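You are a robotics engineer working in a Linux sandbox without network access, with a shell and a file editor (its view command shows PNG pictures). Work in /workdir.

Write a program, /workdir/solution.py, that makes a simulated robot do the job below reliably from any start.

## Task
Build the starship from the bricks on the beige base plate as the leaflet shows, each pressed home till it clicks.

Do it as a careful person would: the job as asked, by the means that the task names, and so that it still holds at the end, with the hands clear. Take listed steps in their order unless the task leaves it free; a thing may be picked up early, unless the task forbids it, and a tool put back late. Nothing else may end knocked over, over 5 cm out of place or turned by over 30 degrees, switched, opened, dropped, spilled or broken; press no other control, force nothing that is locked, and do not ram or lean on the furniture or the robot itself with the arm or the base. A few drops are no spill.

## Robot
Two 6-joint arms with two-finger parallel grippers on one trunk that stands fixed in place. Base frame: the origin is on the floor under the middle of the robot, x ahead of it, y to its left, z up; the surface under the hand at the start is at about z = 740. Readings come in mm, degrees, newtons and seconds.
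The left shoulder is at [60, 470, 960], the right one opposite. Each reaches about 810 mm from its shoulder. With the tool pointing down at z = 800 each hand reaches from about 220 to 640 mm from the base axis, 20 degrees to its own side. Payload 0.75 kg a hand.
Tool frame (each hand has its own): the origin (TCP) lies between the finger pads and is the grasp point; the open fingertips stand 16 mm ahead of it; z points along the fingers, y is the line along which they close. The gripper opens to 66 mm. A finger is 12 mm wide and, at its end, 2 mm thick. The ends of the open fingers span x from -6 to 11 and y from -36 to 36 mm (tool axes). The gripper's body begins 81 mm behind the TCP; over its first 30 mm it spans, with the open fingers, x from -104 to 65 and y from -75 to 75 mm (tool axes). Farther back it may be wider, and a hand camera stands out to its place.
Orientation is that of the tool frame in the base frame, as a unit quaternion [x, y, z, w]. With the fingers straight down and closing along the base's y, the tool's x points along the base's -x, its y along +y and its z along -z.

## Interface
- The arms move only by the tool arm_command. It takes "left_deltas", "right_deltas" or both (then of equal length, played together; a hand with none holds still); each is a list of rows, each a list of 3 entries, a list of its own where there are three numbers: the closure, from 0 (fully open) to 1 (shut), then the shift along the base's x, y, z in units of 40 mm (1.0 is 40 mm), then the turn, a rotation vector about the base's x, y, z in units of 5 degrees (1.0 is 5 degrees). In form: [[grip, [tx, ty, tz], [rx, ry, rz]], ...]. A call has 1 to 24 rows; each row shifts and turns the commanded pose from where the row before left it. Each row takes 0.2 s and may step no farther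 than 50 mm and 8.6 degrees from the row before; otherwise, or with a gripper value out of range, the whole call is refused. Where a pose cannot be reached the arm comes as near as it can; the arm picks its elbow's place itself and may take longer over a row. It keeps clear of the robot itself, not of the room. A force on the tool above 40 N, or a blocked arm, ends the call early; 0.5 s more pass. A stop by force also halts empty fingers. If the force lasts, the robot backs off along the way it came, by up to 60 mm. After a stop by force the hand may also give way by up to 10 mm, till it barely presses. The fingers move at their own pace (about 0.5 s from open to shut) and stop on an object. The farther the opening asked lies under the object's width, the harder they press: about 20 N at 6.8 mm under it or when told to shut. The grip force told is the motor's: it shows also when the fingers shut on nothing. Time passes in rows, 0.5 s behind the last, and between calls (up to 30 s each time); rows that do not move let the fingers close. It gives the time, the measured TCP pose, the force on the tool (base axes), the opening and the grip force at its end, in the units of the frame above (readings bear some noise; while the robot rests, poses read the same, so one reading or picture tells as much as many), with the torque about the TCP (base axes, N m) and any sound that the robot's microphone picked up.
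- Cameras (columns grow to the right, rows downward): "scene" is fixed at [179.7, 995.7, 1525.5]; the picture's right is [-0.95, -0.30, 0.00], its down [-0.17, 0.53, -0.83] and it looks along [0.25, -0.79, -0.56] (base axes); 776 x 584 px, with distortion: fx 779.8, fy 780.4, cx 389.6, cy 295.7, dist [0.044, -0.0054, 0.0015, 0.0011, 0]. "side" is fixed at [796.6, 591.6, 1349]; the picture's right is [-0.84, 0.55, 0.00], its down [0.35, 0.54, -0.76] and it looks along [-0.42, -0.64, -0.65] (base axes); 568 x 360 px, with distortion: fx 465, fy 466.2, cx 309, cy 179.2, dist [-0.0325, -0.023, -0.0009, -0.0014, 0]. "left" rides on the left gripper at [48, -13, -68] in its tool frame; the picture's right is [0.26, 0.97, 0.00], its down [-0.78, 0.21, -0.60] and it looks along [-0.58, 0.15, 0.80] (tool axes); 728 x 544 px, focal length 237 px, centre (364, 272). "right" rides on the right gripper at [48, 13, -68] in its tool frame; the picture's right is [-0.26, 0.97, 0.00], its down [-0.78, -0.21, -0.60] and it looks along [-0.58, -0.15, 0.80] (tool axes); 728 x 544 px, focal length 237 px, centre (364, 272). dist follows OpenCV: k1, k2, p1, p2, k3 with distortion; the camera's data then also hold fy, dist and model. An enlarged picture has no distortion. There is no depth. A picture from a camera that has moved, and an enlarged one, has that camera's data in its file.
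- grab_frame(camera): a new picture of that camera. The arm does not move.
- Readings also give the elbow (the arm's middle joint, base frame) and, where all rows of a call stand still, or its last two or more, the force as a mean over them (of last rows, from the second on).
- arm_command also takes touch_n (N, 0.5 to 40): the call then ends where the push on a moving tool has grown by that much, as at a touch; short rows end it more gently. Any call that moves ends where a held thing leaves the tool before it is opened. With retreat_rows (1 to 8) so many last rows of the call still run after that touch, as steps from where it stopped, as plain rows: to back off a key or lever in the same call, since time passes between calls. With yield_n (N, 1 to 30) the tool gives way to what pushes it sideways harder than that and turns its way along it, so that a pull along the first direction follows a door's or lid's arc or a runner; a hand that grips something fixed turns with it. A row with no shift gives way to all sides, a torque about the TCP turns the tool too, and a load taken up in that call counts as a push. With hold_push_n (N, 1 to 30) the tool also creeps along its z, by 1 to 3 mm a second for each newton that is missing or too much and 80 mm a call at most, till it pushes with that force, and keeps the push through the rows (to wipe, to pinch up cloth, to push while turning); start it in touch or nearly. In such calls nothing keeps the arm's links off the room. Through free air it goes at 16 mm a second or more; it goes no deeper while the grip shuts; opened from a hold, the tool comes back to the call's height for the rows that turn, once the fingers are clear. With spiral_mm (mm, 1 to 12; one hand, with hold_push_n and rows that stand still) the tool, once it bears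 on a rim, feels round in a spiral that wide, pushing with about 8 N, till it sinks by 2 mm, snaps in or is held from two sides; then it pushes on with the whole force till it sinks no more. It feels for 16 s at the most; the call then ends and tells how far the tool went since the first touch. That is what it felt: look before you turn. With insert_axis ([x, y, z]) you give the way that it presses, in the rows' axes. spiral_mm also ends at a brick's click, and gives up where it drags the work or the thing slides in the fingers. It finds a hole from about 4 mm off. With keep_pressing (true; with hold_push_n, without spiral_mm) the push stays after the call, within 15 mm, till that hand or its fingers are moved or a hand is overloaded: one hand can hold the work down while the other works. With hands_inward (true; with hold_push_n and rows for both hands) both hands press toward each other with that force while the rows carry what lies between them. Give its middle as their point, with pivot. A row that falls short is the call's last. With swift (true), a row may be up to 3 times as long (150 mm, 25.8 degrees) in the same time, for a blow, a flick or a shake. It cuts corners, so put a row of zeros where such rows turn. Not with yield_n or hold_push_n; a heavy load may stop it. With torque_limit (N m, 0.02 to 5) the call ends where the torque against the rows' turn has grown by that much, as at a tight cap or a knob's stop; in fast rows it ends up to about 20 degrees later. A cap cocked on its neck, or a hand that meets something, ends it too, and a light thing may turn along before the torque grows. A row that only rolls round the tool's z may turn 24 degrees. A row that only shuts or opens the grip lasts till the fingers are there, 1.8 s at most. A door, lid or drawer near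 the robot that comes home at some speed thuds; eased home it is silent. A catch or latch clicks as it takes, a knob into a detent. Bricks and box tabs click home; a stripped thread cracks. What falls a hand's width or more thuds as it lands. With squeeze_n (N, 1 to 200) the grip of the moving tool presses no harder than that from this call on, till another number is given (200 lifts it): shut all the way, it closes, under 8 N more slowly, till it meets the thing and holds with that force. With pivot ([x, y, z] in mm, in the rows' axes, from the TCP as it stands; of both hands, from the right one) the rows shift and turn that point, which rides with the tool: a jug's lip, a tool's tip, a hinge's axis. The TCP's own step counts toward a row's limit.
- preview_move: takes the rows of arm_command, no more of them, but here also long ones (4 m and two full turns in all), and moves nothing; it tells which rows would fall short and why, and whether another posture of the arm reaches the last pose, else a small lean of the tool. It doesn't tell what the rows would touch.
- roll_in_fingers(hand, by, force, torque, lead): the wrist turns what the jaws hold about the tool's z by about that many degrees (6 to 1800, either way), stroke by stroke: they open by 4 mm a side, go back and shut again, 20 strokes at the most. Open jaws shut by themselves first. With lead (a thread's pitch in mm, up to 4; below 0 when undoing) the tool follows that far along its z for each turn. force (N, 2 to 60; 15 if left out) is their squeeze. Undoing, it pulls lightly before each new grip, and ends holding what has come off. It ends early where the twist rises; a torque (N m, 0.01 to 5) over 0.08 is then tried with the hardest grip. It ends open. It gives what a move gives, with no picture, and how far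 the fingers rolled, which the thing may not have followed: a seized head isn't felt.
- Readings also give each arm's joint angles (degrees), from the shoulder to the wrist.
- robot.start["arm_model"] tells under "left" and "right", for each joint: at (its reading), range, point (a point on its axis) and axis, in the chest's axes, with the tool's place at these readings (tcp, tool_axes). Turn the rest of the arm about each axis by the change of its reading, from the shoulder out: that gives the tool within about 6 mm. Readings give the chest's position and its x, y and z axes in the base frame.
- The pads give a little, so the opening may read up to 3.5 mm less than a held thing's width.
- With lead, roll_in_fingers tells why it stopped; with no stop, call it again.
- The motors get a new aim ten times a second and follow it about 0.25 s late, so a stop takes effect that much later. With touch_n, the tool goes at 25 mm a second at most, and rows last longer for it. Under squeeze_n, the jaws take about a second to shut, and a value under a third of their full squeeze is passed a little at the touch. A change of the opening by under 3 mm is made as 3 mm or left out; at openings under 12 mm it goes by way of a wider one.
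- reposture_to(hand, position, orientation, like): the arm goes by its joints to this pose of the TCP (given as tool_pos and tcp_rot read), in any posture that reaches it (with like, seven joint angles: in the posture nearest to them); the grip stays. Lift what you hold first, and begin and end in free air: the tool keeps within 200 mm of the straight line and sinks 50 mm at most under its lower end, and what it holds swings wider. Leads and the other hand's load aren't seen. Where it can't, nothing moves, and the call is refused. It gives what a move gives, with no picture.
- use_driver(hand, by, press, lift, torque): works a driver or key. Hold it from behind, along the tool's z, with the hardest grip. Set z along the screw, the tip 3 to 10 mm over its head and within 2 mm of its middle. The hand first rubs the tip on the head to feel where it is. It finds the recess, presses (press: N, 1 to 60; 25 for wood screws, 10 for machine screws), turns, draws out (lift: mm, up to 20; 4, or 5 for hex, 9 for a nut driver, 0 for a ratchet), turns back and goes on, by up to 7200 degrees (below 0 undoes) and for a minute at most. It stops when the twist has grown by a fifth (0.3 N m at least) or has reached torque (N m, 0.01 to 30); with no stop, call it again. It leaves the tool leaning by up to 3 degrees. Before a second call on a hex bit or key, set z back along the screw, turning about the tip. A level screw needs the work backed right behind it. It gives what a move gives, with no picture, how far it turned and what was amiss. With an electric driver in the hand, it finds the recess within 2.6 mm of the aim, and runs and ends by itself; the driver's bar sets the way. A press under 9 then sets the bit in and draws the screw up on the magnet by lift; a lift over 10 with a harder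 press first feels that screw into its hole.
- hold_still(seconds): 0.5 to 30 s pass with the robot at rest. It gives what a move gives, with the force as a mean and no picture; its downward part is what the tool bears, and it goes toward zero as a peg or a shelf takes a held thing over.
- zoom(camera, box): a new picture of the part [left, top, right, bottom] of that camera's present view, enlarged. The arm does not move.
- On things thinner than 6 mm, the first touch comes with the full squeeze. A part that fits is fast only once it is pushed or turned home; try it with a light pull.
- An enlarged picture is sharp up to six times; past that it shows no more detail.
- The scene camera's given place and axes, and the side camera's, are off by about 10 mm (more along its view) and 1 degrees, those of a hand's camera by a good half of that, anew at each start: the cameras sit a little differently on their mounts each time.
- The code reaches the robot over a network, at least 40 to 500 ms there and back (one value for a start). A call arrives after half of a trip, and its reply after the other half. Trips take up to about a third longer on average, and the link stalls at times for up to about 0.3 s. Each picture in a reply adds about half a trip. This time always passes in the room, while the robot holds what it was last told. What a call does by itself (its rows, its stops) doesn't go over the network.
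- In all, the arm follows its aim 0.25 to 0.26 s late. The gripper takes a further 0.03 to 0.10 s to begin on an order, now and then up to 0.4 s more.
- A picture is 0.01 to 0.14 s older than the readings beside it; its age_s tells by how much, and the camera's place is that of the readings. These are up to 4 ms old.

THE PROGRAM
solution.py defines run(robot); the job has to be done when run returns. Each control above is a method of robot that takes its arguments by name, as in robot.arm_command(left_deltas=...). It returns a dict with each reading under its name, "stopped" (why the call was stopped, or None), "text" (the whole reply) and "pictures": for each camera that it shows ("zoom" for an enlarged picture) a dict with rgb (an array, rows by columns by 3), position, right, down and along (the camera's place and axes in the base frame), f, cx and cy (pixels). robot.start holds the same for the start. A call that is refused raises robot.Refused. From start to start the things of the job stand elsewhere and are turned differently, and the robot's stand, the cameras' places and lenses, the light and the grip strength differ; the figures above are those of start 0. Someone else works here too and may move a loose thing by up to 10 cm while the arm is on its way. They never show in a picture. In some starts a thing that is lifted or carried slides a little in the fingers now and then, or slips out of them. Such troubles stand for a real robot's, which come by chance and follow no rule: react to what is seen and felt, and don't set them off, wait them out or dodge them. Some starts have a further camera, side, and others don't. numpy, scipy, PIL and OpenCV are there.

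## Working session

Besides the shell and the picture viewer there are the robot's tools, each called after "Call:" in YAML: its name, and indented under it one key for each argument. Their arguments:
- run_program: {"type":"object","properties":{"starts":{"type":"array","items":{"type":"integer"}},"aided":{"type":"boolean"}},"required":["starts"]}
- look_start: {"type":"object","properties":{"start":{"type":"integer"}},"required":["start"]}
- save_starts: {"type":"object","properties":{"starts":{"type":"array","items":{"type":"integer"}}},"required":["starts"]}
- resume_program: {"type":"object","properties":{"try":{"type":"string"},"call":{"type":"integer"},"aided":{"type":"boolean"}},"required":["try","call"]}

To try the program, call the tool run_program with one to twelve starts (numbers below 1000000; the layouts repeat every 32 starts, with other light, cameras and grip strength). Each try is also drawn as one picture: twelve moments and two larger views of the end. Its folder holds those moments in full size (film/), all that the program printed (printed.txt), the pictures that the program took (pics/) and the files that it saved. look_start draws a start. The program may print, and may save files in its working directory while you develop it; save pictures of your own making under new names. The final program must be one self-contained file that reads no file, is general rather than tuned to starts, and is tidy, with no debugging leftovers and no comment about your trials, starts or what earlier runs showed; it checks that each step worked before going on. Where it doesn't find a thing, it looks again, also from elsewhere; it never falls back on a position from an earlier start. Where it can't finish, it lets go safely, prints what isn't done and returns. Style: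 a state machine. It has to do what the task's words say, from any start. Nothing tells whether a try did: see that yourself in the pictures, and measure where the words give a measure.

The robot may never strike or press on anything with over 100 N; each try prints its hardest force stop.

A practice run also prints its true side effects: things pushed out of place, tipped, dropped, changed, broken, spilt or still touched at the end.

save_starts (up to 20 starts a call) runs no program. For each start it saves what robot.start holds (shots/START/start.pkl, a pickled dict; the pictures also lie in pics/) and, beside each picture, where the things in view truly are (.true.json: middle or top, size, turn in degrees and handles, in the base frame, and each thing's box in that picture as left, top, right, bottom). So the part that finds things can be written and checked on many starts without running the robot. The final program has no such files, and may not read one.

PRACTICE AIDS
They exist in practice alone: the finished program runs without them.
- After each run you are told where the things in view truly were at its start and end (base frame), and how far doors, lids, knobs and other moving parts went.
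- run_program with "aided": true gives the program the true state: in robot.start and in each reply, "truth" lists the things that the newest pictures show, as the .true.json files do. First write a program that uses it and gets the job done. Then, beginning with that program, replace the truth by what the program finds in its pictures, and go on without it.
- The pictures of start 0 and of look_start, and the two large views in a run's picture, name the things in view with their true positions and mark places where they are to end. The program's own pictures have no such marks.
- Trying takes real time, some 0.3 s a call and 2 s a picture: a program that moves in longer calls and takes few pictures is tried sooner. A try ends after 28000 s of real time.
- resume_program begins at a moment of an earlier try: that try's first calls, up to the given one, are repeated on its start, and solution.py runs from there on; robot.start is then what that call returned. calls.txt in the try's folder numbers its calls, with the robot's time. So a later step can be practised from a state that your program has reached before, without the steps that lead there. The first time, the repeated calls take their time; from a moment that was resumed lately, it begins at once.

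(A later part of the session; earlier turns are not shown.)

```bash
cd /workdir; python3 dev/summ.py 035_start77 | tail -24 | cut -c1-200
```

```text
 696 t1024 grey 2x6         6 r c32.2 t-25  SET_DOWN
 714 t1053 grey 2x6         6 r c21.8 t-30  SET_DOWN
 733 t1085 grey 2x6         6 r c3.0  t10  T10 Lhv 15 21 |0.74| TAMP 24*~ |1.73|
 781 t1141 white 2x3        7 r c2.8  t10  T10 Lhhv 15 21 |2.50| TAMP 24*~ |1.81|
 831 t1205 black 2x2        7 l c10.4 t0    SET_DOWN
 850 t1239 black 2x2        7 r c4.5  t10  T9 Lhhv 15 21 |-0.56| TAMP* 24 |-0.76|
 899 t1297 white 2x2S       8 l c11.9 t0    SET_DOWN
 920 t1334 white 2x2S       8 r c5.6  t15  T14 Lhv 15 21 |3.09| TAMP 24*~ |2.72|
 965 t1395 black round      9 r c3.5  t0   T0T0 Lhhhv 15 21 |0.62| TAMP* 24 |0.01|
1022 t1468 black round      9 l c11.6 t0    SET_DOWN! DROPPED
1037 t1492 LOST 
1055 t1532 black round      9 r c5.3  t14  T14 Lhhhv 15 21* |-0.72| TAMP 24!~ |-0.75|
1110 t1603 red 2x4         10 l c17.9 t30  tw14  SET_DOWN
1131 t1640 red 2x4         10 r c1.6  t5   T4 Lhv 15 21 |0.69| TAMP 24*~ |-0.42|
1181 t1700 blue 2x2S       11 r c7.2  t20  T19 Lhhv 15* 21 |0.69| TAMP 24~ 33~ |0.71|
1230 t1769 red 2x2S        12 l c7.3  t0    SET_DOWN
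1249 t1805 red 2x2S        12 r c1.0  t0    SET_DOWN
1266 t1835 red 2x2S        12 r c0.2  t0   T0 Lhv 15* 21 |0.24| TAMP 24~ 33~ |0.26|
1316 t1905 red 2x2S        12 l c55.5 t25  tw14  MISSED
1327 t1919 LOST 
1333 t1931 SEARCH 
1427 t2209 LOST 
1477 t2374 SEARCH 
1575 t2694 LOST 
```

```bash
cd /workdir; ls; wc -l src/*; cat src/g_plan.py
```

```text
__pycache__
build.sh
dev
leaflet.png
pics
runs
shots
solution.py
src
start0
truth.py
    91 src/a_base.py
   156 src/b_shapes.py
   259 src/c_picture.py
   391 src/d_arm.py
   233 src/e_finding.py
   386 src/f_chart.py
   312 src/g_plan.py
   640 src/h_build.py
  2468 total


# ---------------------------------------------------------------------------
# Choosing grips, and places to put a brick down. All choices are rated by costs.
# ---------------------------------------------------------------------------

TILTS = np.arange(-35, 51, 5)               # of the hand as it takes a brick
DROP_TILTS = np.arange(-45, 66, 5)          # and as it lets one go; the steepest need a small fall
GRIP_HEIGHT = 3.8           # of the fingertips above the bottom of a brick that is to be pressed on
RELEASE_OPENING, TAMP_OPENING = 24.0, 6.4
SET_DOWN, FLIP, TOUCHING, HOPELESS = 7.0, 14.0, 20.0, 100.0
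LEAN = np.array([9.0, 7.0])         # the roll and pitch with which a brick comes down on one corner
CORNERS = np.array([(1, 1), (1, -1), (-1, 1), (-1, -1)])


def pivot_of(shape, corner):
    """The point of a brick's underside about which it leans toward a corner."""
    return np.r_[corner * (shape.high[:2] - 3), -HEIGHT / 2]


def leaning(shape, corner, share=1.0):
    """The pose of a brick that leans toward a corner, in the frame of the upright one."""
    rotation, pivot = turn(share * np.r_[LEAN * corner[::-1] * (-1, 1), 0]), pivot_of(shape, corner)
    return pose(rotation, pivot - rotation @ pivot)


def tips_pose(tilt):
    """The tool at heading 0, with the lowest corner of its tips at z = 0 and the pads' hold over the origin."""
    rotation = tool_rotation(0, tilt)
    tips = TIP_CORNERS @ rotation.T
    return pose(rotation, [0.09 * tilt - tips[:, 0].mean(), 0, -tips[:, 2].min()])


TIPS_POSES = np.array([tips_pose(tilt) for tilt in TILTS])


def tilt_cost(tools):
    tilt = np.degrees(np.arccos((-tools[..., 2, 2]).clip(-1, 1)))
    return 0.04 * tilt + 0.0013 * tilt ** 2


def likeness(tools, tool):
    """From 1 for poses that are turned like the tool to 0 for quite different ones."""
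    return np.exp(4 * (dot(tools[:, :3, :3], tool[:3, :3]).sum(1) - 3))


def yawed(angles):
    return np.array([pose(turn(Z * angle)) for angle in angles])


def closing_axes(shape, down):
    """The level axes along which a resting brick can be taken, each with its cost."""
    if shape.form == "round" and abs(down[2]) > 0.9:
        return [(turn(Z * angle) @ Y, 0.0) for angle in range(0, 180, 15)]
    if shape.form == "round":
        return [(unit(np.cross(down, Z)), 0.0), (Z, 2.0)]
    axes = (Y, 0.0), (Z, 2.0), (X, 6.0 if shape.form == "slope" else float(shape.length > 2))
    return [(unit(axis - down * (axis @ down)), cost + 10 * abs(axis @ down)) for axis, cost in axes if abs(axis @ down) < 0.7]


@functools.lru_cache(64)
def grips_on(shape, down):
    """Ways to take a resting brick: the tool's pose in the brick's frame once it is held, the same while
    the open fingers come down (they may stand askew, and then turn the brick), the opening and a cost."""
    down, rows = np.array(down), []
    for (axis, cost), sign in itertools.product(closing_axes(shape, down), (1, -1)):
        frame = np.c_[np.cross(down, sign * axis), sign * axis, -down]
        low, high = (shape.extremes @ frame).min(0), (shape.extremes @ frame).max(0)
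        middle = (np.r_[shape.studs.mean(0), 0] if axis[2] > 0.9 else shape.middle) @ frame
        base = pose(frame, frame @ (middle[0], (low[1] + high[1]) / 2, low[2]))
        heights = (2.2, GRIP_HEIGHT) if high[2] - low[2] < 13 else ((high[2] - low[2]) / 2 - 3.5,)
        if shape.form == "slope" and axis[0] > 0.7 and abs(down[2]) > 0.7:
            heights = (LIP - 2,)
        offsets = [d for d in (0, 2, -2, 4.5, -4.5, 9, -9) if abs(d) < (high[0] - low[0]) / 2 - 3.5]
        twists = (0,) if shape.form == "round" or high[1] - low[1] > 20 else (0, 15, -15, 30, -30, 45, -45)
        for height, offset, twist in itertools.product(heights, offsets, twists):
            held, askew = (base @ pose(turn(Z * angle), (offset, 0, height)) @ TIPS_POSES for angle in (0, twist))
            opening = (high[1] - low[1]) / np.cos(np.radians(twist)) + 10 * np.tan(np.radians(abs(twist))) + 9
            extra = cost + 0.15 * abs(offset) + 0.14 * abs(twist) + 0.004 * twist ** 2 + (height < 3)
            rows.append((held, askew, np.full(len(TILTS), opening), np.full(len(TILTS), extra)))
    return [np.concatenate(column) for column in zip(*rows)]


def grips_for(brick):
    """The same for a brick as it lies. If it leans, the hand may lean less: the fingers turn it as they close."""
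    rotation, rows = brick.pose[:3, :3], []
    for down in near_downs(brick.shape, -rotation[2]):
        held, askew, openings, extra = grips_on(brick.shape, tuple(down.round(6)))
        closing = held[:, :3, 1] @ rotation.T
        slant = np.degrees(np.arcsin(closing[:, 2].clip(-1, 1)))
        for share in (0.0, 0.5, 1.0) if np.abs(slant).max() > 8 else (0.0,):
            rolls = share * slant[:, None] * unit(np.cross(Z, closing)) @ rotation
            rolled, angle = askew.copy(), share * np.abs(slant)
            rolled[:, :3] = Rotation.from_rotvec(rolls, degrees=True).as_matrix() @ askew[:, :3]
            rows.append((held, rolled, openings + 0.15 * angle, extra + 0.4 * angle))
    return [np.concatenate(column) for column in zip(*rows)]


def flips_left(shape, downs):
    """How many times a brick that rests this way has to be turned over till it stands upright."""
    x, y, z = np.moveaxis(downs, -1, 0)
    if shape.form == "slope":
        return np.select([z < -0.9, x < -0.9, (x > 0.3) & (np.abs(y) < 0.5)], [0, 1, 1.9], 2.2)
    return np.select([z < -0.9, z < 0.5], [0, 1 + 0.1 * (shape.length - 2) * np.abs(x)], 2)


def tipping(brick, grips):
    """For grips (rotations) and each of the DROP_TILTS: the flips that are left once the brick is let go,
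    and the cost of putting it down like that."""
    tools = np.array([tool_rotation(0, tilt) for tilt in range(DROP_TILTS[0] - 10, DROP_TILTS[-1] + 11, 5)])
    downs = np.einsum("gij,tj->gti", grips, -tools[:, 2])
    rested = roll_out(brick.shape, downs)
    flips = flips_left(brick.shape, rested)
    risk = np.lib.stride_tricks.sliding_window_view(flips, 5, axis=1) @ [0.15, 0.25, 0.2, 0.25, 0.15]
    tumble = 0.1 * np.maximum(np.degrees(np.arccos(dot(downs, rested).clip(-1, 1))) - 3, 0) + tilt_cost(tools)
    steep = 0.3 * np.abs(DROP_TILTS - DROP_TILTS.clip(TILTS[0], TILTS[-1]))
    return flips[:, 2:-2], (SET_DOWN + 4 * brick.moves + tumble[:, 2:-2] + steep
                            + FLIP * (1 + 0.2 * brick.moves) * np.maximum(risk, flips[:, 2:-2]))


def bearing_points(shape):
    """Where the fingertips can press on a brick's top, the middle first, and the normal of the surface there."""
    middle, reach = -2.7 * (shape.name == "2x2 slope"), 4.7 * (shape.length - 2)
    planes = shape.outer[shape.outer[:, 2] > 0.05]
    for x in dict.fromkeys((middle, middle - reach, middle + reach)):
        heights = -(planes[:, 3] + planes[:, 0] * x) / planes[:, 2]
        yield np.r_[x, 0, heights.min()], planes[heights.argmin(), :3]


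def with_room(costs, relief, tools, openings, keep):
    """The costs with what the hand's want of room adds; all but the best few are dropped."""
    chosen = np.argsort(costs)[:keep]
    chosen = chosen[costs[chosen] < HOPELESS]
    result = np.full(len(costs), np.inf)
    if len(chosen):
        result[chosen] = costs[chosen] + relief.costs(tools[chosen], np.broadcast_to(openings, len(costs))[chosen])
    return result


@dataclass
class Plan:
    """How a brick is taken, and for which part (None if it is only in the way)."""
    arm: Arm
    brick: Brick
    part: Part
    held: np.ndarray
    askew: np.ndarray
    opening: float
    cost: float
    cramped: bool


class Planner:
    def __init__(self, scene, arms):
        self.scene, self.arms = scene, arms
        self.failed = []        # tool poses at which the part that is due hasn't gone on

    def plate_cost(self, plate):
        """How awkward the parts that are still to come are to reach with the plate at this pose."""
        cells = np.array([plate @ shifted(part.cell, Z * (GRIP_HEIGHT - HEIGHT / 2))
                          for part in LEAFLET if part not in self.scene.built])
        tools = cells[:, None] @ (yawed((0, 180))[:, None] @ TIPS_POSES[TILTS <= 45]).reshape(-1, 4, 4)
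        costs = np.min([arm.chain.strain(tools) for arm in self.arms], axis=0) + 3 * tilt_cost(tools)
        return (costs.min(1).clip(max=TOUCHING) ** 2).mean() ** 0.5

    def lay_out(self):
        """The best of the plate's four turns, and a pose close to that where the arms reach all parts well."""
        start, options = levelled(self.scene.plate), []
        relief = Relief(self.scene.ground, start[:3, 3], self.scene.solids())
        rim = PLATE.points[~PLATE.detail] * (1.05, 1.05, 0)
        shifts = [np.zeros(3)] + [turn(Z * direction) @ X * length for direction in range(0, 360, 45) for length in (12, 24)]
        for shift, yaw in itertools.product(shifts, (0, 8, -8, 15, -15)):
            moved = nudged(start, np.r_[shift, 0, 0, yaw])
            in_the_way = np.abs(relief.gaps(apply(moved, rim), relief.heights) - PLATE_THICKNESS).max() > 2
            effort = 0.04 * np.linalg.norm(shift) + 0.06 * abs(yaw) + (0.7 + 3 * in_the_way) * bool(yaw or shift.any())
            options += [(self.plate_cost(moved @ quarter) + effort, start @ quarter, moved @ quarter)
                        for quarter in yawed((0, 90, 180, 270))]
        return min(options, key=lambda option: option[0])[1:]

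    def leanings(self, arm, grips, part, cell):
        """For each corner and grip, the tool's pose with the brick leaning on that corner, and its cost.
        The low corner has to be at the far end from a part that the brick abuts."""
        leans = np.array([shifted(leaning(part.shape, corner), Z) for corner in CORNERS])
        tools = levelled(self.scene.plate) @ cell @ leans[:, None] @ grips
        blocked = CORNERS @ (self.scene.away_from_neighbour(part) @ cell[:3, :2]) < -0.5
        return tools, np.where(blocked[:, None], np.inf, arm.chain.strain(tools) + 0.5 * tilt_cost(tools))

    def low_corners(self, arm, held, part, cell):
        """The corners on which the held brick can come down, the best first."""
        tools, costs = (column[:, 0] for column in self.leanings(arm, inverse(held)[None], part, cell))
        costs = costs + self.scene.relief(tools[0, :3, 3]).costs(tools, arm.opening + 1.5)
        return [CORNERS[k] for k in np.argsort(costs) if costs[k] <= costs.min() + 4]

    def placing(self, arm, grips, part):
        """For each grip, the cost of pressing the part on with it, and the brick's pose on the plate."""
        shape, plate = part.shape, levelled(self.scene.plate)
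        tips = grips[:, :3] @ np.c_[TIP_CORNERS, np.ones(2)].T
        tilt = np.degrees(np.arctan2(-grips[:, 2, 0], -grips[:, 2, 2]))
        hold = tips.mean(2) + 0.09 * tilt[:, None] * np.cross(Z, grips[:, :3, 1]) - shape.middle
        quality = (np.square(tips[:, 2].min(1) + HEIGHT / 2 - GRIP_HEIGHT) + 0.15 * dot(hold[:, :2], hold[:, :2])
                   + np.square(grips[:, 2, 1] / 0.05) + np.square(grips[:, 0, 1] / 0.05) * (shape.symmetry < 4)
                   + 0.5 * np.maximum(-8 - tilt, 0))
        cells = part.cell @ yawed(range(0, 360, 360 // shape.symmetry))
        tools = (plate @ cells[:, None] @ grips).reshape(-1, 4, 4)
        leaned = np.concatenate([self.leanings(arm, grips, part, cell)[1].min(0) for cell in cells])
        costs = (np.tile(quality, len(cells)) + arm.chain.strain(tools) + 3 * tilt_cost(tools) + 0.4 * leaned
                 + sum(4 * likeness(tools, failed) for failed in self.failed))
        costs = with_room(costs, self.scene.relief(tools[0, :3, 3]), tools, RELEASE_OPENING, 500).reshape(len(cells), -1)
        return costs.min(0), cells[costs.argmin(0)]

    def tampings(self, arm, part, cell, others):
        """Ways to press with the fingertips on a part, and then on those of the others that lie bare: the tool's
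        pose on the plate, the point of the tool that bears, and the forces."""
        plate, own, rest = levelled(self.scene.plate), [], []
        relief = Relief(self.scene.ground, plate[:3, 3], [(part.shape, plate @ cell), *self.scene.solids()])
        others = sorted(others, key=lambda other: np.linalg.norm(other.cell[:3, 3] - cell[:3, 3]))
        for shape, where in [(part.shape, cell)] + [(other.shape, other.cell) for other in others]:
            yaws = yawed(range(0, 360, 90 if shape.symmetry == 4 else 180))
            turns = (yaws[:, None] @ TIPS_POSES[np.abs(TILTS) >= 10]).reshape(-1, 4, 4)
            for place, normal in bearing_points(shape):
                points = TIP_CORNERS[(normal @ turns[:, :3, :3] @ TIP_CORNERS.T).argmin(1)]
                turns[:, :3, 3] = place - np.einsum("nij,nj->ni", turns[:, :3, :3], points)
                tools = shifted(plate, Z * 2) @ where @ turns
                costs = (arm.chain.strain(tools) + tilt_cost(tools) + relief.costs(tools, TAMP_OPENING)
                         - 3 * likeness(tools, arm.tool))
                k = costs.argmin()
                if where is cell or costs[k] < TOUCHING:
                    (own if where is cell else rest).append((where @ turns[k], points[k]))
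        return ([(*own[0], (24, 33))] + [(*way, (33, 46)) for way in own[1:] + own[:1]]
                + [(*way, (24,)) for way in rest[:6]])

    def picking(self, brick, part, at_hand=None, inertia=0.0):
        """The best way to take a brick: to press it on at once, or to put it down in a better attitude.
        With inertia, the arm at hand is preferred as it stands."""
        held, askew, openings, extra = grips_for(brick)
        tools, relief = brick.pose @ askew, self.scene.relief(brick.pose[:3, 3], brick)
        distinct, index = np.unique(held.round(4), axis=0, return_inverse=True)
        rotations, which = np.unique(distinct[:, :3, :3], axis=0, return_inverse=True)
        set_down = tipping(brick, rotations)[1].min(1)[which.ravel()]
        extra = extra + sum(8 * likeness(tools, failed) for failed in brick.failed)
        if at_hand is not None:
            extra = extra + 2 * inertia * np.minimum(3 - dot(tools[:, :3, :3], at_hand.tool[:3, :3]).sum(1), 0.3) ** 0.5
        plans = []
        for arm in self.arms:
            after = set_down
            if part is not None:
                after = np.minimum(set_down + self.least_placing(part), self.placing(arm, distinct, part)[0])
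            costs = extra + after[index.ravel()] + arm.chain.strain(tools) + tilt_cost(tools) + inertia * (arm is not at_hand)
            with_hand = with_room(costs, relief, tools, openings, 1200)
            k = with_hand.argmin()
            plans.append(Plan(arm, brick, part, held[k], askew[k], openings[k], with_hand[k],
                              with_hand[k] > costs[k] + TOUCHING))
        return min(plans, key=lambda plan: plan.cost)

    def good_grips(self, part):
        """For each arm, the best few grips with which it can press a part on, and their costs."""
        grips = np.unique(grips_on(part.shape, (0, 0, -1))[0].round(4), axis=0)
        for arm in self.arms:
            costs = self.placing(arm, grips, part)[0]
            order = np.argsort(costs)
            best = order[np.unique(grips[order, :3, :3].round(2), axis=0, return_index=True)[1]]
            best = best[costs[best] < min(costs.min() + 6, HOPELESS)]
            if len(best):
                yield arm, grips[best], costs[best]

    def least_placing(self, part):
        return min([costs.min() for _, _, costs in self.good_grips(part)], default=HOPELESS / 2)

    def outlook(self, part, places, yaws):
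        """The cost of taking an upright brick from these places, at these yaws, and pressing it on."""
        result = np.full((len(places), len(yaws)), HOPELESS / 2)
        for arm, grips, costs in self.good_grips(part):
            tools = np.tile(yawed(yaws)[:, None] @ grips, (len(places), 1, 1, 1, 1))
            tools[..., :3, 3] += places[:, None, None] + Z * HEIGHT / 2
            result = np.minimum(result, (costs + arm.chain.strain(tools) + tilt_cost(tools)).min(2))
        return result

    def want_of_height(self, tools, low):
        """By how much the tool has to be raised at these poses for the hand's low points to clear the ground."""
        points = HAND[low] @ tools[..., :3, :3].swapaxes(-1, -2) + tools[..., None, :3, 3]
        pixels = np.int32(Chart.pixel(points)).clip(0, np.subtract(self.scene.ground.shape[::-1], 1))
        return (self.scene.ground[pixels[..., 1], pixels[..., 0]] + 1.2 * HAND_MARGINS[low] - points[..., 2]).max(-1, initial=0)

    def setting_down(self, arm, brick, held, part):
        """The best way to put down a brick that sits in the hand like this: its cost and the tool's pose."""
        shape, yaws = brick.shape, np.arange(0, 360, 15)
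        places, room = self.scene.free_spots()
        costs = (0.15 * np.maximum(shape.high[0] + 28 - room, 0) + 1000 * (room < shape.high[0] + 8)
                 + 0.004 * np.linalg.norm(places - arm.tool[:3, 3], axis=1) + 1.5 * (places[:, 2] < BOARD_Z)
                 + 0.006 * np.abs(places[:, 1]) + 1000 * (np.linalg.norm(places - arm.chain.shoulder, axis=1) > 720))
        chosen = np.argsort(costs)[:200]
        places, costs = places[chosen], costs[chosen]
        flips, tip_costs = (column[0] for column in tipping(brick, inverse(held)[None, :3, :3]))
        outlook = np.zeros((len(places), len(yaws))) if part is None else self.outlook(part, places, yaws)
        tools, totals = [], []
        for k in np.argsort(tip_costs)[:5]:
            level = pose(tool_rotation(0, DROP_TILTS[k]))
            level[:3, 3] -= np.r_[(level @ held)[:2, 3], apply(level @ held, shape.extremes)[:, 2].min()]
            tool = np.tile(yawed(yaws) @ level, (len(places), 1, 1, 1))
            tool[..., :3, 3] += places[:, None]
            fall = self.want_of_height(tool, apply(level, HAND)[:, 2] < 1.2 * HAND_MARGINS)
            tool[..., 2, 3] += fall
            rotation = (level @ held)[:3, :3]
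            yaw = heading_of((turn_onto(rotation[:, 2], Z) @ rotation)[:, 0])
            later = outlook.min(1, keepdims=True) if flips[k] else np.roll(outlook, -round(yaw / 15), axis=1)
            tools.append(tool.reshape(-1, 4, 4))
            totals.append((costs[:, None] + later + arm.chain.strain(tool) + 0.5 * fall).ravel() + tip_costs[k])
        tools = np.concatenate(tools)
        totals = np.concatenate(totals) + sum(4 * likeness(tools, failed) for failed in brick.failed)
        best = np.argsort(totals)[:30]
        totals = [totals[k] + self.scene.relief(tools[k, :3, 3]).costs(tools[k, None], arm.opening + 12)[0] for k in best]
        return min(totals), tools[best[np.argmin(totals)]]
```

```bash
cd /workdir; cat src/h_build.py
```

```text
# ---------------------------------------------------------------------------
# The state machine
# ---------------------------------------------------------------------------

TIME_LIMIT = 6000.0
CELLS = [np.array([x, y, BOARD_Z]) for y, xs in ((-450, (320, 480, 640)), (-150, (640, 480, 320)),
                                                 (150, (320, 480, 640)), (450, (640, 480, 320))) for x in xs]
FARTHEST = 780.0            # from a shoulder, that a brick can be taken
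GENTLE, FIRM = 6, 200       # limits to the squeeze, N
BOTTOM = -Z * HEIGHT / 2
ENGAGED = 1.0               # how high a brick stands on its studs once they have entered it
DIPPED = 1.4                # how low its pivot is once the corner has dipped between them


def around(point, half_x, half_y):
    return point + box_corners((-half_x, -half_y, 0), (half_x, half_y, 0))


def backed_off(tool, distance):
    """The tool raised square to the line along which its fingers close."""
    return shifted(tool, distance * unit(Z - tool[:3, 1] * tool[2, 1]))


def believable(seen, known, eye):
    """A pose as seen, with no more change in depth than its change across the view bears out."""
    step, sight = (seen - known)[:3, 3], unit(known[:3, 3] - eye)
    most = 1.7 * np.linalg.norm(np.cross(step, sight))
    return shifted(seen, (np.clip(step @ sight, -most, most) - step @ sight) * sight)


class Seat:
    """How a brick stands to its place on the plate, in the frame of that place."""

    def __init__(self, place, brick, eye):
        self.pose = inverse(place) @ brick
        self.height = self.offset(BOTTOM)[2]
        angles = turn_of(self.pose[:3, :3])
        self.yaw, self.tilt = angles[2], np.linalg.norm(angles[:2])
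        self.sight = apply(self.pose, BOTTOM) - apply(inverse(place), eye)

    def offset(self, point):
        return apply(self.pose, point) - point

    def misfit(self, height):
        """Its sideways offset if it stands that high; a picture tells depth less well than the rest."""
        return np.linalg.norm((self.offset(BOTTOM) - self.sight * (self.height - height) / self.sight[2])[:2])


class Builder:
    """Each state is a method that returns the next state:

    calibrate_cameras > calibrate_arms > survey > identify > lay_out > choose > inspect > grasp > weigh > decide, then
    set_down > choose, or approach > land > hook > level > press > release > verify (> tamp > verify) > accept > choose.
    A brick that doesn't go on leads to lift_off > decide; one that isn't where it should be to lost, or search, > survey.
    The last part, or the last try, leads to finish.
    """

    def __init__(self, robot):
        self.sounds, self.tries = Counter(), Counter()      # both since the last part was done
        self.arms = [Arm(robot, side, self.sounds) for side in ("left", "right")]
        self.arm, self.scene = self.arms[0], Scene()
        self.planner = Planner(self.scene, self.arms)
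        self.cells, self.suspects, self.spots = CELLS, [], []       # where to look: roughly, at any rate, if need be
        self.home = self.last_place = self.plan = self.correction = None
        self.held = self.cell = self.corner = self.seat = self.touched_at = None
        self.on_studs = False       # the held brick may have taken hold of studs
        self.unsure = False         # a brick has popped loose, and a later click may be its own

    def run(self):
        state = self.calibrate_cameras
        while state is not None:
            try:
                state = state()
            except Dropped:
                state = self.dropped
            except (self.arm.robot.Refused, ValueError, cv2.error):
                state = self.recover if self.again("recover", 6) else None
            if state is not None and not self.arm.loaded and self.arm.reply["time"] > TIME_LIMIT:
                state = self.finish
        for part in LEAFLET:
            if part not in self.scene.built:
                print(f"Not done: {part}.")

    def again(self, name, limit):
        """Counts a try; tells whether it is within the limit."""
        self.tries[name] += 1
        return self.tries[name] <= limit

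    @property
    def clicked(self):
        return self.sounds["click"] > self.sounds["pop"]

    # ---- Moving and looking ----

    def travel(self, target):
        load = [apply(self.held, self.plan.brick.shape.extremes)] if self.arm.loaded else []
        return any(self.arm.travel(target, self.scene.ceiling, load, clearance) for clearance in (20.0, 60.0))

    def park(self):
        target = pose(tool_rotation(0), (300, 400 * self.arm.sign, 980))
        if self.arm.tool[2, 3] < 900:
            self.travel(target)
        self.arm.swing(target)

    def use(self, arm):
        if arm is not self.arm:
            self.park()
            self.arm = arm

    def nearest_arm(self, point):
        return min(self.arms, key=lambda arm: np.linalg.norm(point - arm.chain.shoulder) - 15 * (arm is self.arm))

    def face(self, point, distance, tilt=12, swing=0.0):
        """Takes the hand camera to where it sees a point from this distance, clear of the fingers."""
        arm, tools, costs = self.arm, [], []
        for angle, share in itertools.product(range(tilt, 56, 3), (1.0, 0.5, 0.0)):
            rotation = tool_rotation(arm.chain.bearing(point) + share * swing, angle)
            tools.append(pose(rotation, point - rotation @ (distance * turn(-Y * 12) @ Z + arm.mount[:3, 3])))
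            costs.append(0.1 * angle - 12 * share + max(arm.chain.bends(tools[-1])[1] - MAX_STRETCH, 0))
        if not arm.loaded:
            arm.set_opening(FULL_OPENING)
        self.travel(tools[(arm.chain.strain(np.array(tools)).clip(max=HOPELESS) + costs).argmin()])

    def look(self, points):
        """A picture around the points, without the brick in the hand."""
        picture = self.arm.look(points)
        if self.arm.loaded:
            picture = picture.without([apply(self.arm.tool @ self.held, self.plan.brick.shape.extremes)], 0.5)
        return picture

    def find_plate(self):
        """Looks for the plate near its last place, then farther off. Returns the picture that shows it, or None."""
        scene = self.scene
        for distance, reach, swing in ((210, 25, 0), (330, 110, 0), (330, 110, -35), (330, 110, 35)):
            self.face(scene.plate[:3, 3], distance, swing=swing)
            picture = self.look(around(scene.plate[:3, 3], 70 + reach, 70 + reach))
            fit = search_plate(picture, scene.parts(), levelled(scene.plate), reach)
            if fit.share > 0.5 and fit.outline > 0.5:
                if np.linalg.norm(difference(fit.pose, scene.plate)[:2]) > 30:
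                    self.home = levelled(fit.pose)
                scene.plate = fit.pose
                return picture
        return None

    def track(self, picture, guess):
        """Follows the plate in a picture from close by."""
        parts = self.scene.parts()
        fit = count_studs(picture, parts, track_plate(picture, parts, guess), guess)
        if fit.share < 0.55 or fit.outline < 0.55:
            fit = max(fit, search_plate(picture, parts, guess, 20), key=lambda f: f.score)
        if fit.share > 0.42:
            self.scene.plate = fit.pose
        return fit.share > 0.42

    def measure_hold(self, guesses=(), blockers=()):
        """Finds from a close-up how the brick sits in the fingers; without guesses, whether it has slid in them."""
        arm, brick = self.arm, self.plan.brick
        picture = arm.look(apply(arm.tool @ self.held, 1.5 * brick.shape.corners)).unmasked()
        blockers, starts = [*arm.fingers(0.8), *blockers], guesses or [self.held]
        before = rate_pose(picture, [(brick.shape, np.eye(4))], arm.tool @ self.held, blockers)
        steps = [np.zeros(6)] + [sign * step for step in np.diag([2.5, 0, 2.5, 0, 8, 0])[[0, 2, 4]] for sign in (1, -1)]
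        fit = Fit(before.pose)
        for step, start in itertools.product(steps, starts):
            fit = max(fit, fit_brick(picture, brick, arm.tool @ nudged(start, step), blockers), key=lambda f: f.score)
            if not guesses and fit.share > brick.share - 0.08:
                break
        if fit.share > 0.4 and (guesses or fit.share > before.share + 0.04):
            seen = fit.pose if guesses else believable(fit.pose, before.pose, picture.eye)
            self.held, brick.share = inverse(arm.tool) @ seen, fit.share
        return fit.share > 0.4

    def watch(self, wide=False):
        """Measures the held brick against its place on the plate."""
        arm, scene, guess = self.arm, self.scene, self.scene.plate
        if self.touched_at is not None:
            guess = shifted(guess, (apply(arm.tool @ self.held, BOTTOM) - self.touched_at) * (0.5, 0.5, 0))
        near = pose(turn(Z * heading_of(-arm.tool[:3, 0])), apply(guess @ self.cell, BOTTOM))
        region = apply(guess, PLATE_CORNERS) if wide else apply(near, box_corners((-55, -48, 0), (25, 48, 0)))
        picture = self.look(region)
        seen = self.track(picture, guess) & self.measure_hold(blockers=scene.blockers())
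        self.seat = Seat(scene.plate @ self.cell, arm.tool @ self.held, picture.eye)
        self.touched_at = apply(arm.tool @ self.held, BOTTOM) if self.seat.height < 8 else None
        return seen

    def over_cell(self, height, outward, lean=1.0):
        """The tool's pose with the brick leaning on its low corner, which is so far above and outside its place."""
        leaned = leaning(self.plan.brick.shape, self.corner, lean)
        return self.scene.plate @ self.cell @ shifted(leaned, np.r_[outward * self.corner, height]) @ inverse(self.held)

    def pry(self):
        """Rolls the held brick off the studs, toward the plate's middle; bearing down keeps the plate flat."""
        arm, foot = self.arm, apply(self.arm.tool @ self.held, BOTTOM)
        across = unit(arm.tool[:3, 1] * (1, 1, 0))
        across *= np.copysign(1, (self.scene.plate[:3, 3] - foot) @ across)
        edge = apply(inverse(arm.tool), foot + across * (arm.opening + 1) / 2)
        arm.push(8, edge, pause=0)
        arm.turn_about(edge, np.outer((4, 8, 13, 18, 18, 18), np.cross(Z, across)))
        arm.push(0, edge)

    def lifts_plate(self):
        """Raises the held brick off the studs. Tells whether the plate came along, and if so sets it down again."""
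        arm, scene = self.arm, self.scene
        start, plate = arm.tool, scene.plate
        foot = apply(inverse(plate) @ start @ self.held, BOTTOM)
        arm.glide(shifted(start, Z * 14), stride=4, learn=False)
        found = self.track(self.look(apply(plate, PLATE_CORNERS)), plate)
        self.on_studs = not found or (apply(scene.plate, foot) - apply(plate, foot))[2] > 5
        if self.on_studs:
            scene.plate = plate
            arm.glide(shifted(start, -Z), stride=4, learn=False)
        return self.on_studs

    def seen_in_place(self, picture):
        scene, brick = self.scene, self.plan.brick
        brick.pose = scene.plate @ self.cell
        fit = fit_brick(picture, brick, brick.pose, scene.blockers())
        self.seat = Seat(brick.pose, fit.pose, picture.eye)
        return fit.share > 0.4 and self.seat.misfit(0.5) < 1.5 and abs(self.seat.yaw) < 6 and self.seat.tilt < 8

    def let_go(self, opening):
        arm = self.arm
        if arm.loaded:
            self.plan.brick.pose = arm.tool @ self.held
        arm.loaded = self.on_studs = False
        arm.move_fingers(min(opening, FULL_OPENING), squeeze_n=FIRM)
        arm.glide(backed_off(arm.tool, 40), stride=10, learn=False)

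    def note_brick(self, picture, spot, reach, known=None, leaning=()):
        """Puts the brick that a picture shows near a spot on record, in place of the known one. Returns it or None."""
        scene = self.scene
        brick = scene.identify(picture, spot, reach, known, leaning if known is None else [known.shape])
        if known in scene.bricks:
            scene.bricks.remove(known)
        if brick is None:
            self.last_place = spot
            return None
        if known or self.plan and np.linalg.norm(difference(brick.pose, self.plan.brick.pose)[:3]) < 8:
            brick.moves, brick.failed = self.plan.brick.moves, self.plan.brick.failed
        seen, brick.pose = brick.pose, scene.rested(brick, picture.eye)
        self.correction = seen[:3, 3] - brick.pose[:3, 3]
        scene.bricks.append(brick)
        return brick

    def note_released(self):
        """Looks where the brick lies that the hand has just let go."""
        brick = self.plan.brick
        brick.moves += 1
        place = brick.pose[:3, 3]
        found = self.note_brick(self.arm.look(around(place, 50, 50)), place, 20, brick)
        return self.choose if found else self.lost

    def glance(self, spots):
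        """Notes the bricks that are in plain view at these spots, looking at several from one place."""
        scene = self.scene
        while spots := [spot for spot in spots if not scene.explains(spot)]:
            first = min(spots, key=lambda spot: np.linalg.norm(spot - self.arm.tool[:3, 3])
                        + 1000 * (self.nearest_arm(spot) is not self.arm))
            group = [spot for spot in spots if np.linalg.norm(spot - first) < 150]
            spots = [spot for spot in spots if np.linalg.norm(spot - first) >= 150]
            self.use(self.nearest_arm(first))
            self.face((np.min(group, axis=0) + np.max(group, axis=0)) / 2, 240)
            for spot in itertools.filterfalse(scene.explains, group):
                picture = self.arm.look(around(spot, 50, 50))
                brick = self.note_brick(picture, spot, 20)
                if brick and not picture.shows(apply(brick.pose, brick.shape.outline + 7 * unit(brick.shape.outline))).all():
                    scene.bricks.remove(brick)

    def strays(self):
        """The spots where something loose lies on the plate."""
        self.use(self.nearest_arm(self.scene.plate[:3, 3]))
        picture = self.find_plate()
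        return [] if picture is None else self.scene.strays(picture)

    # ---- States: getting to know the robot and the table ----

    def calibrate_cameras(self):
        for self.arm in self.arms:
            self.park()
        for self.arm in self.arms:
            for heading in (0, 40, -40):
                self.arm.swing(pose(tool_rotation(heading, 0.4 * abs(heading)), (300, 400 * self.arm.sign, 980)))
                if self.arm.calibrate_camera():
                    break
        return self.calibrate_arms

    def calibrate_arms(self):
        """Both arms look at the plate from several sides; their joint readings are corrected to agree."""
        if not self.again("calibrate", 4):
            return self.finish
        scene, views, misfits = self.scene, [], []
        scene.plate, turned = None, 20 * (self.tries["calibrate"] - 1)
        for arm in sorted(self.arms, key=lambda arm: arm is not self.arm):
            self.use(arm)
< truncated lines 296-357 >
...ls, self.suspects = [np.r_[place[:2], BOARD_Z]], []
        if np.linalg.norm((place - scene.plate[:3, 3])[:2]) < 150:
            self.suspects = self.strays()
        self.suspects.append(scene.on_top(place))
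        return self.survey

    def search(self):
        """Looks everywhere for what is missing; what is doubtful, and every other time all, is identified afresh."""
        if not self.again("search", 5):
            return self.finish
        scene = self.scene
        doubtful = [brick for brick in scene.bricks if self.tries["search"] % 2 == 0 or scene.surplus(brick) > 0]
        scene.bricks = [brick for brick in scene.bricks if brick not in doubtful]
        self.cells = CELLS
        self.suspects = self.strays() + sorted((brick.pose[:3, 3] for brick in doubtful), key=lambda place: place[1])
        return self.survey

    # ---- States: taking a brick ----

    def choose(self):
        """Picks the easiest part of the step that is due, unless another brick has to be moved first."""
        scene = self.scene
        left = [part for part in LEAFLET if part not in scene.built]
        if not left or not self.again("choose", 25):
            return self.finish
        options = [(brick, part) for part in left for brick in scene.bricks
                   if part.step == left[0].step and same_kind(brick, part)]
        strays = [brick for brick in scene.bricks if scene.on_plate(brick)]
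        if strays:
            options = [option for option in options if strays == [option[0]]] or [(brick, None) for brick in strays]
        plans = [plan for plan in itertools.starmap(self.planner.picking, options) if plan.cost < np.inf]
        if not plans or scene.surplus(plans[0].brick) > 0 and self.tries["search"] < 1:
            return self.search
        self.plan = min(plans, key=lambda plan: plan.cost + 0.3 * (plan.arm is not self.arm) + 30 * max(0.75 - plan.brick.share, 0))
        if self.plan.cramped and self.again("clear", 3):
            plans = [self.planner.picking(brick, None) for brick in scene.neighbours(self.plan.brick)]
            self.plan = min([plan for plan in plans if plan.cost < np.inf and not plan.cramped],
                            key=lambda plan: plan.cost, default=self.plan)
        self.tries["inspect"] = 0
        return self.inspect

    def inspect(self):
        """Makes sure of the brick from just above it, and plans the grip anew."""
        plan, place = self.plan, self.plan.brick.pose[:3, 3]
        self.use(plan.arm)
        self.arm.set_opening(min(max(plan.opening, 44.0), FULL_OPENING))
        arrived = self.travel(backed_off(plan.brick.pose @ plan.askew, 32))
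        brick = self.note_brick(self.arm.look(around(place, 42, 42)), place, 16, plan.brick)
        if brick is None or not arrived:
            plan.brick.failed.append(plan.brick.pose @ plan.askew)
        if brick is None:
            return self.lost
        if not same_kind(brick, plan.brick) or self.scene.on_plate(brick) != self.scene.on_plate(plan.brick):
            return self.choose
        self.plan = self.planner.picking(brick, plan.part, self.arm, 1 + 12 * self.tries["inspect"])
        if self.plan.cost == np.inf or self.plan.cramped > plan.cramped and self.again("cramped", 2):
            return self.choose
        change = difference(brick.pose @ self.plan.askew, plan.brick.pose @ plan.askew)
        if self.plan.arm is self.arm and np.linalg.norm(change[3:]) < 20:
            return self.grasp
        return self.inspect if self.again("inspect", 3) else self.choose

    def grasp(self):
        """Closes gently, and firmly only on the brick's faces: one that is caught by its edges would shoot away."""
        plan, arm, brick = self.plan, self.arm, self.plan.brick
        seen = shifted(brick.pose, self.correction)
        arm.glide(backed_off(seen @ plan.askew, 28), pause=0)
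        arm.move_fingers(min(plan.opening, FULL_OPENING))
        for height in (13.0, 1.0):
            if not arm.glide(backed_off(seen @ plan.askew, height), stride=5):
                return self.missed
            fit = fit_brick(arm.look(apply(seen, 1.6 * brick.shape.corners)).unmasked(), brick, seen, arm.fingers())
            if fit.share < 0.4:
                return self.missed
            seen = pose(seen[:3, :3], fit.pose[:3, 3])
        arm.settle(seen @ plan.askew, TIPS, np.array([2.0, 2.0, 0.9, 3, 3, 5]), rounds=5)
        arm.move_fingers(0.0, squeeze_n=GENTLE)
        if abs(arm.opening - np.ptp(brick.shape.extremes @ plan.held[:3, 1])) < 2:
            arm.move_fingers(0.0, squeeze_n=FIRM)
        if arm.opening < 7:
            return self.missed
        self.held, self.correction = inverse(plan.held), inverse(arm.tool) @ seen
        self.scene.bricks.remove(brick)
        arm.loaded, self.on_studs = True, self.scene.on_plate(brick) and brick.pose[2, 2] > 0.99
        return self.weigh

    def missed(self):
        plan = self.plan
        plan.brick.failed.append(plan.brick.pose @ plan.askew)
        self.let_go(plan.opening)
        return self.note_released()

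    def weigh(self):
        """Lifts the brick and sees how it sits in the fingers."""
        arm, taken_at = self.arm, self.arm.tool
        if self.on_studs:
            self.pry()
            if self.lifts_plate():
                return self.missed
        arm.glide_through([shifted(arm.tool, Z * 6), shifted(taken_at, Z * 28)], stride=7)
        if not self.measure_hold([self.held, self.correction]):
            arm.glide(taken_at, stride=7)
            return self.missed
        self.tries["approach"] = self.tries["tamp"] = 0
        return self.decide

    def decide(self):
        """Whether the brick can be pressed on as it sits in the fingers, or had better be put down first."""
        plan, arm = self.plan, self.arm
        if plan.part is None or arm.reading("grip_force") < 2 * GENTLE:
            return self.set_down
        cost, self.cell = (column[0] for column in self.planner.placing(arm, inverse(self.held)[None], plan.part))
        if cost > SET_DOWN and cost >= self.planner.setting_down(arm, plan.brick, self.held, plan.part)[0]:
            return self.set_down
        return self.approach

    def set_down(self):
        """Puts the brick on a free spot, turned so that it is easier to take from there."""
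        arm, brick = self.arm, self.plan.brick
        target = self.planner.setting_down(arm, brick, self.held, self.plan.part)[1]
        if not self.travel(shifted(target, Z * 14)) and self.again("set down", 3):
            brick.failed.append(target)
            return self.set_down
        arm.glide(shifted(target, -Z), stride=4, learn=False)
        self.let_go(arm.opening + 12)
        brick.pose = self.scene.fallen(brick)
        return self.note_released()

    def dropped(self):
        """The brick has left the fingers: it is looked for below them."""
        self.last_place = apply(self.arm.tool, self.held[:3, 3])
        self.let_go(RELEASE_OPENING)
        return self.lost

    # ---- States: pressing it on ----

    def approach(self):
        """Brings the brick over its place and finds the plate beneath it."""
        held, corners = self.held, self.planner.low_corners(self.arm, self.held, self.plan.part, self.cell)
        self.corner, self.touched_at = corners[self.tries["approach"] // 2 % len(corners)], None
        if not self.again("approach", 6):
            return self.regrip
        self.travel(self.over_cell(26, 2.0))
        if not self.watch(wide=True):
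            return self.regrip if self.find_plate() is None else self.decide
        slid = np.linalg.norm(difference(self.held, held) / (1, 1, 1, 3, 3, 3))
        return self.land if slid < 1.5 else self.decide

    def regrip(self):
        """The brick doesn't go on with this grip, so another will be preferred."""
        self.planner.failed.append(self.scene.plate @ self.cell @ inverse(self.held))
        return self.set_down

    def land(self):
        """Comes down leaning, so that the low corner dips between the studs a little outside its place."""
        arm, self.on_studs, self.tries["hook"] = self.arm, True, 0
        clear = 1.1 + 1.6 * np.abs(self.scene.away_from_neighbour(self.plan.part) @ self.cell[:3, :2])
        arm.glide(self.over_cell(8, clear), stride=4)
        arm.glide_through([self.over_cell(4, clear), self.over_cell(-1.2, np.minimum(clear, 1.4))], stride=2.7, learn=False)
        return self.hook if self.watch() else self.lift_off

    def hook(self):
        """Draws the low corner in against its stud; if it hasn't dipped, it is first moved over the gap."""
        pivot = pivot_of(self.plan.brick.shape, self.corner)
        offset = self.seat.offset(pivot)
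        outward, dipped = offset[:2] * self.corner, offset[2] < DIPPED
        if dipped and np.abs(outward + 0.05).max() < 0.45 + 0.13 * self.tries["hook"]:
            return self.level
        if offset[2] > 4.5 or np.abs(outward).max() > 4.5 or not self.again("hook", 5):
            return self.lift_off
        goal = np.minimum(outward, 0) - 0.9 if dipped and outward.min() > -0.6 else 0.9
        self.arm.slide(apply(self.held, pivot), (self.scene.plate @ self.cell)[:3, :2] @ ((goal - outward) * self.corner))
        return self.hook if self.watch() else self.lift_off

    def level(self):
        """Rights the brick about its low corner under a light load, and twists it if the studs don't enter."""
        arm, shape = self.arm, self.plan.brick.shape
        arm.glide_through([self.over_cell(-3.0, -0.5, lean) for lean in np.linspace(1, 0, 7)], learn=False)
        for twists_left in (2, 1, 0):
            if not self.watch():
                return self.lift_off
            if self.seat.misfit(ENGAGED) < 0.45 and abs(self.seat.yaw) < 1.3 and self.seat.height < 1.5:
                return self.press
            if self.clicked and self.seat.misfit(0.5) < 1.5:
                return self.release
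            if self.seat.misfit(STUD_HEIGHT) > 1.1 or self.seat.height > 3:
                break
            if twists_left:
                arm.wiggle(apply(self.held, BOTTOM), Z * (6 - 0.7 * shape.length), -Z * self.seat.yaw)
        return self.press if self.seat.misfit(ENGAGED) < 1.0 and self.seat.height < 3 else self.lift_off

    def press(self):
        """Bears down on the brick till it clicks, is well on its studs, or slides in the fingers."""
        arm, held, point = self.arm, self.held, apply(self.held, BOTTOM)
        for force in (15, 21):
            if self.clicked or not arm.push(force, point) or self.clicked or not self.watch():
                break
            if self.seat.height > 1.3 and (force > 15 or self.seat.misfit(STUD_HEIGHT) > 0.6):
                arm.push(2, point)
                return self.lift_off
            if np.linalg.norm(difference(self.held, held)[:3]) > 1.0 or self.seat.height < 0.8 < self.plan.brick.shape.length - 2:
                break
        arm.push(2, point)
        return self.release

    def lift_off(self):
        """Takes the brick up for another try, unless it turns out that the studs have entered it."""
        return self.release if self.lifts_plate() else self.decide

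    def release(self):
        """Lets go; if the plate has wandered, it is first slid back by the brick, in a grip too light to pry."""
        arm, scene = self.arm, self.scene
        drift = difference(self.home, scene.plate) * (1, 1, 0, 0, 0, 1)
        if max(np.linalg.norm(drift[:2]) / 12, abs(drift[5]) / 7) > (1 if self.cell[2, 3] < HEIGHT else 2):
            on_hand = inverse(arm.tool) @ scene.plate
            arm.move_fingers(0.0, squeeze_n=GENTLE)
            arm.glide(nudged(scene.plate, drift + (0, 0, 1.5, 0, 0, 0)) @ inverse(on_hand), stride=3, learn=False)
            scene.plate = arm.tool @ on_hand
        self.let_go(RELEASE_OPENING + 2 * (self.plan.brick.shape.form == "round"))
        return self.verify

    def verify(self):
        """A part is done when it has clicked and is seen in its place."""
        scene, brick = self.scene, self.plan.brick
        picture = self.arm.look(apply(scene.plate, PLATE_CORNERS))
        if not (self.track(picture.without([apply(brick.pose, brick.shape.extremes)], 1.0), scene.plate)
                and self.seen_in_place(picture)):
            picture = self.find_plate()
            if picture is None:
                return self.finish
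            if not self.seen_in_place(picture):
                return self.note_released()
        return self.accept if self.clicked and (self.tries["tamp"] or not self.unsure) else self.tamp

    def tamp(self):
        """Presses on the brick with the fingertips, rocking them; after a pop, also on the parts around it."""
        arm, scene = self.arm, self.scene
        ways = self.planner.tampings(arm, self.plan.part, self.cell, scene.built if self.sounds["pop"] else [])
        if not self.again("tamp", len(ways)):
            return self.accept if self.sounds["click"] or self.seat.misfit(0) < 0.45 else self.note_released()
        tool, point, forces = ways[self.tries["tamp"] - 1]
        step = arm.miss(scene.plate @ tool, point)
        if np.linalg.norm(step[:3]) > 60 or np.linalg.norm(step[3:]) > 25:
            self.travel(shifted(scene.plate @ tool, Z * 34))
            self.track(arm.look(apply(scene.plate, PLATE_CORNERS)), scene.plate)
        target, clicks = scene.plate @ tool, self.sounds["click"]
        arm.move_fingers(TAMP_OPENING)
        arm.glide_through([shifted(target, Z * 20), shifted(target, Z * 7)], stride=8)
        arm.settle(shifted(target, Z * 5), point, np.array([1.2, 1.2, 2.5, 3, 3, 5]), rounds=4)
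        arm.glide(shifted(target, -Z * 2.5), stride=3, learn=False)
        for force in forces:
            if not arm.push(force, point) or self.sounds["click"] > clicks:
                break
            if not arm.wiggle(point, 5 * np.cross(target[:3, 1], Z)) or self.sounds["click"] > clicks:
                break
        arm.push(0, point, pause=0)
        arm.glide(shifted(target, Z * 20), stride=12, learn=False, pause=0)
        arm.set_opening(44.0)
        self.travel(backed_off(scene.plate @ self.cell @ inverse(self.held), 40))
        return self.verify

    def accept(self):
        self.scene.built.append(self.plan.part)
        self.unsure |= not self.clicked
        for record in (self.sounds, self.tries, self.planner.failed):
            record.clear()
        return self.choose

    def recover(self):
        """A move was refused or a picture made no sense: what is held is put down, and the table is looked over."""
        self.arm.aim_guessed = True
        if self.arm.loaded:
            return self.missed if self.on_studs else self.set_down
        if self.tries["recover"] > 3:
            return self.finish
        return self.calibrate_arms if self.home is None else self.search

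    def finish(self):
        """Takes the hands away."""
        self.park()


def run(robot):
    Builder(robot).run()
```

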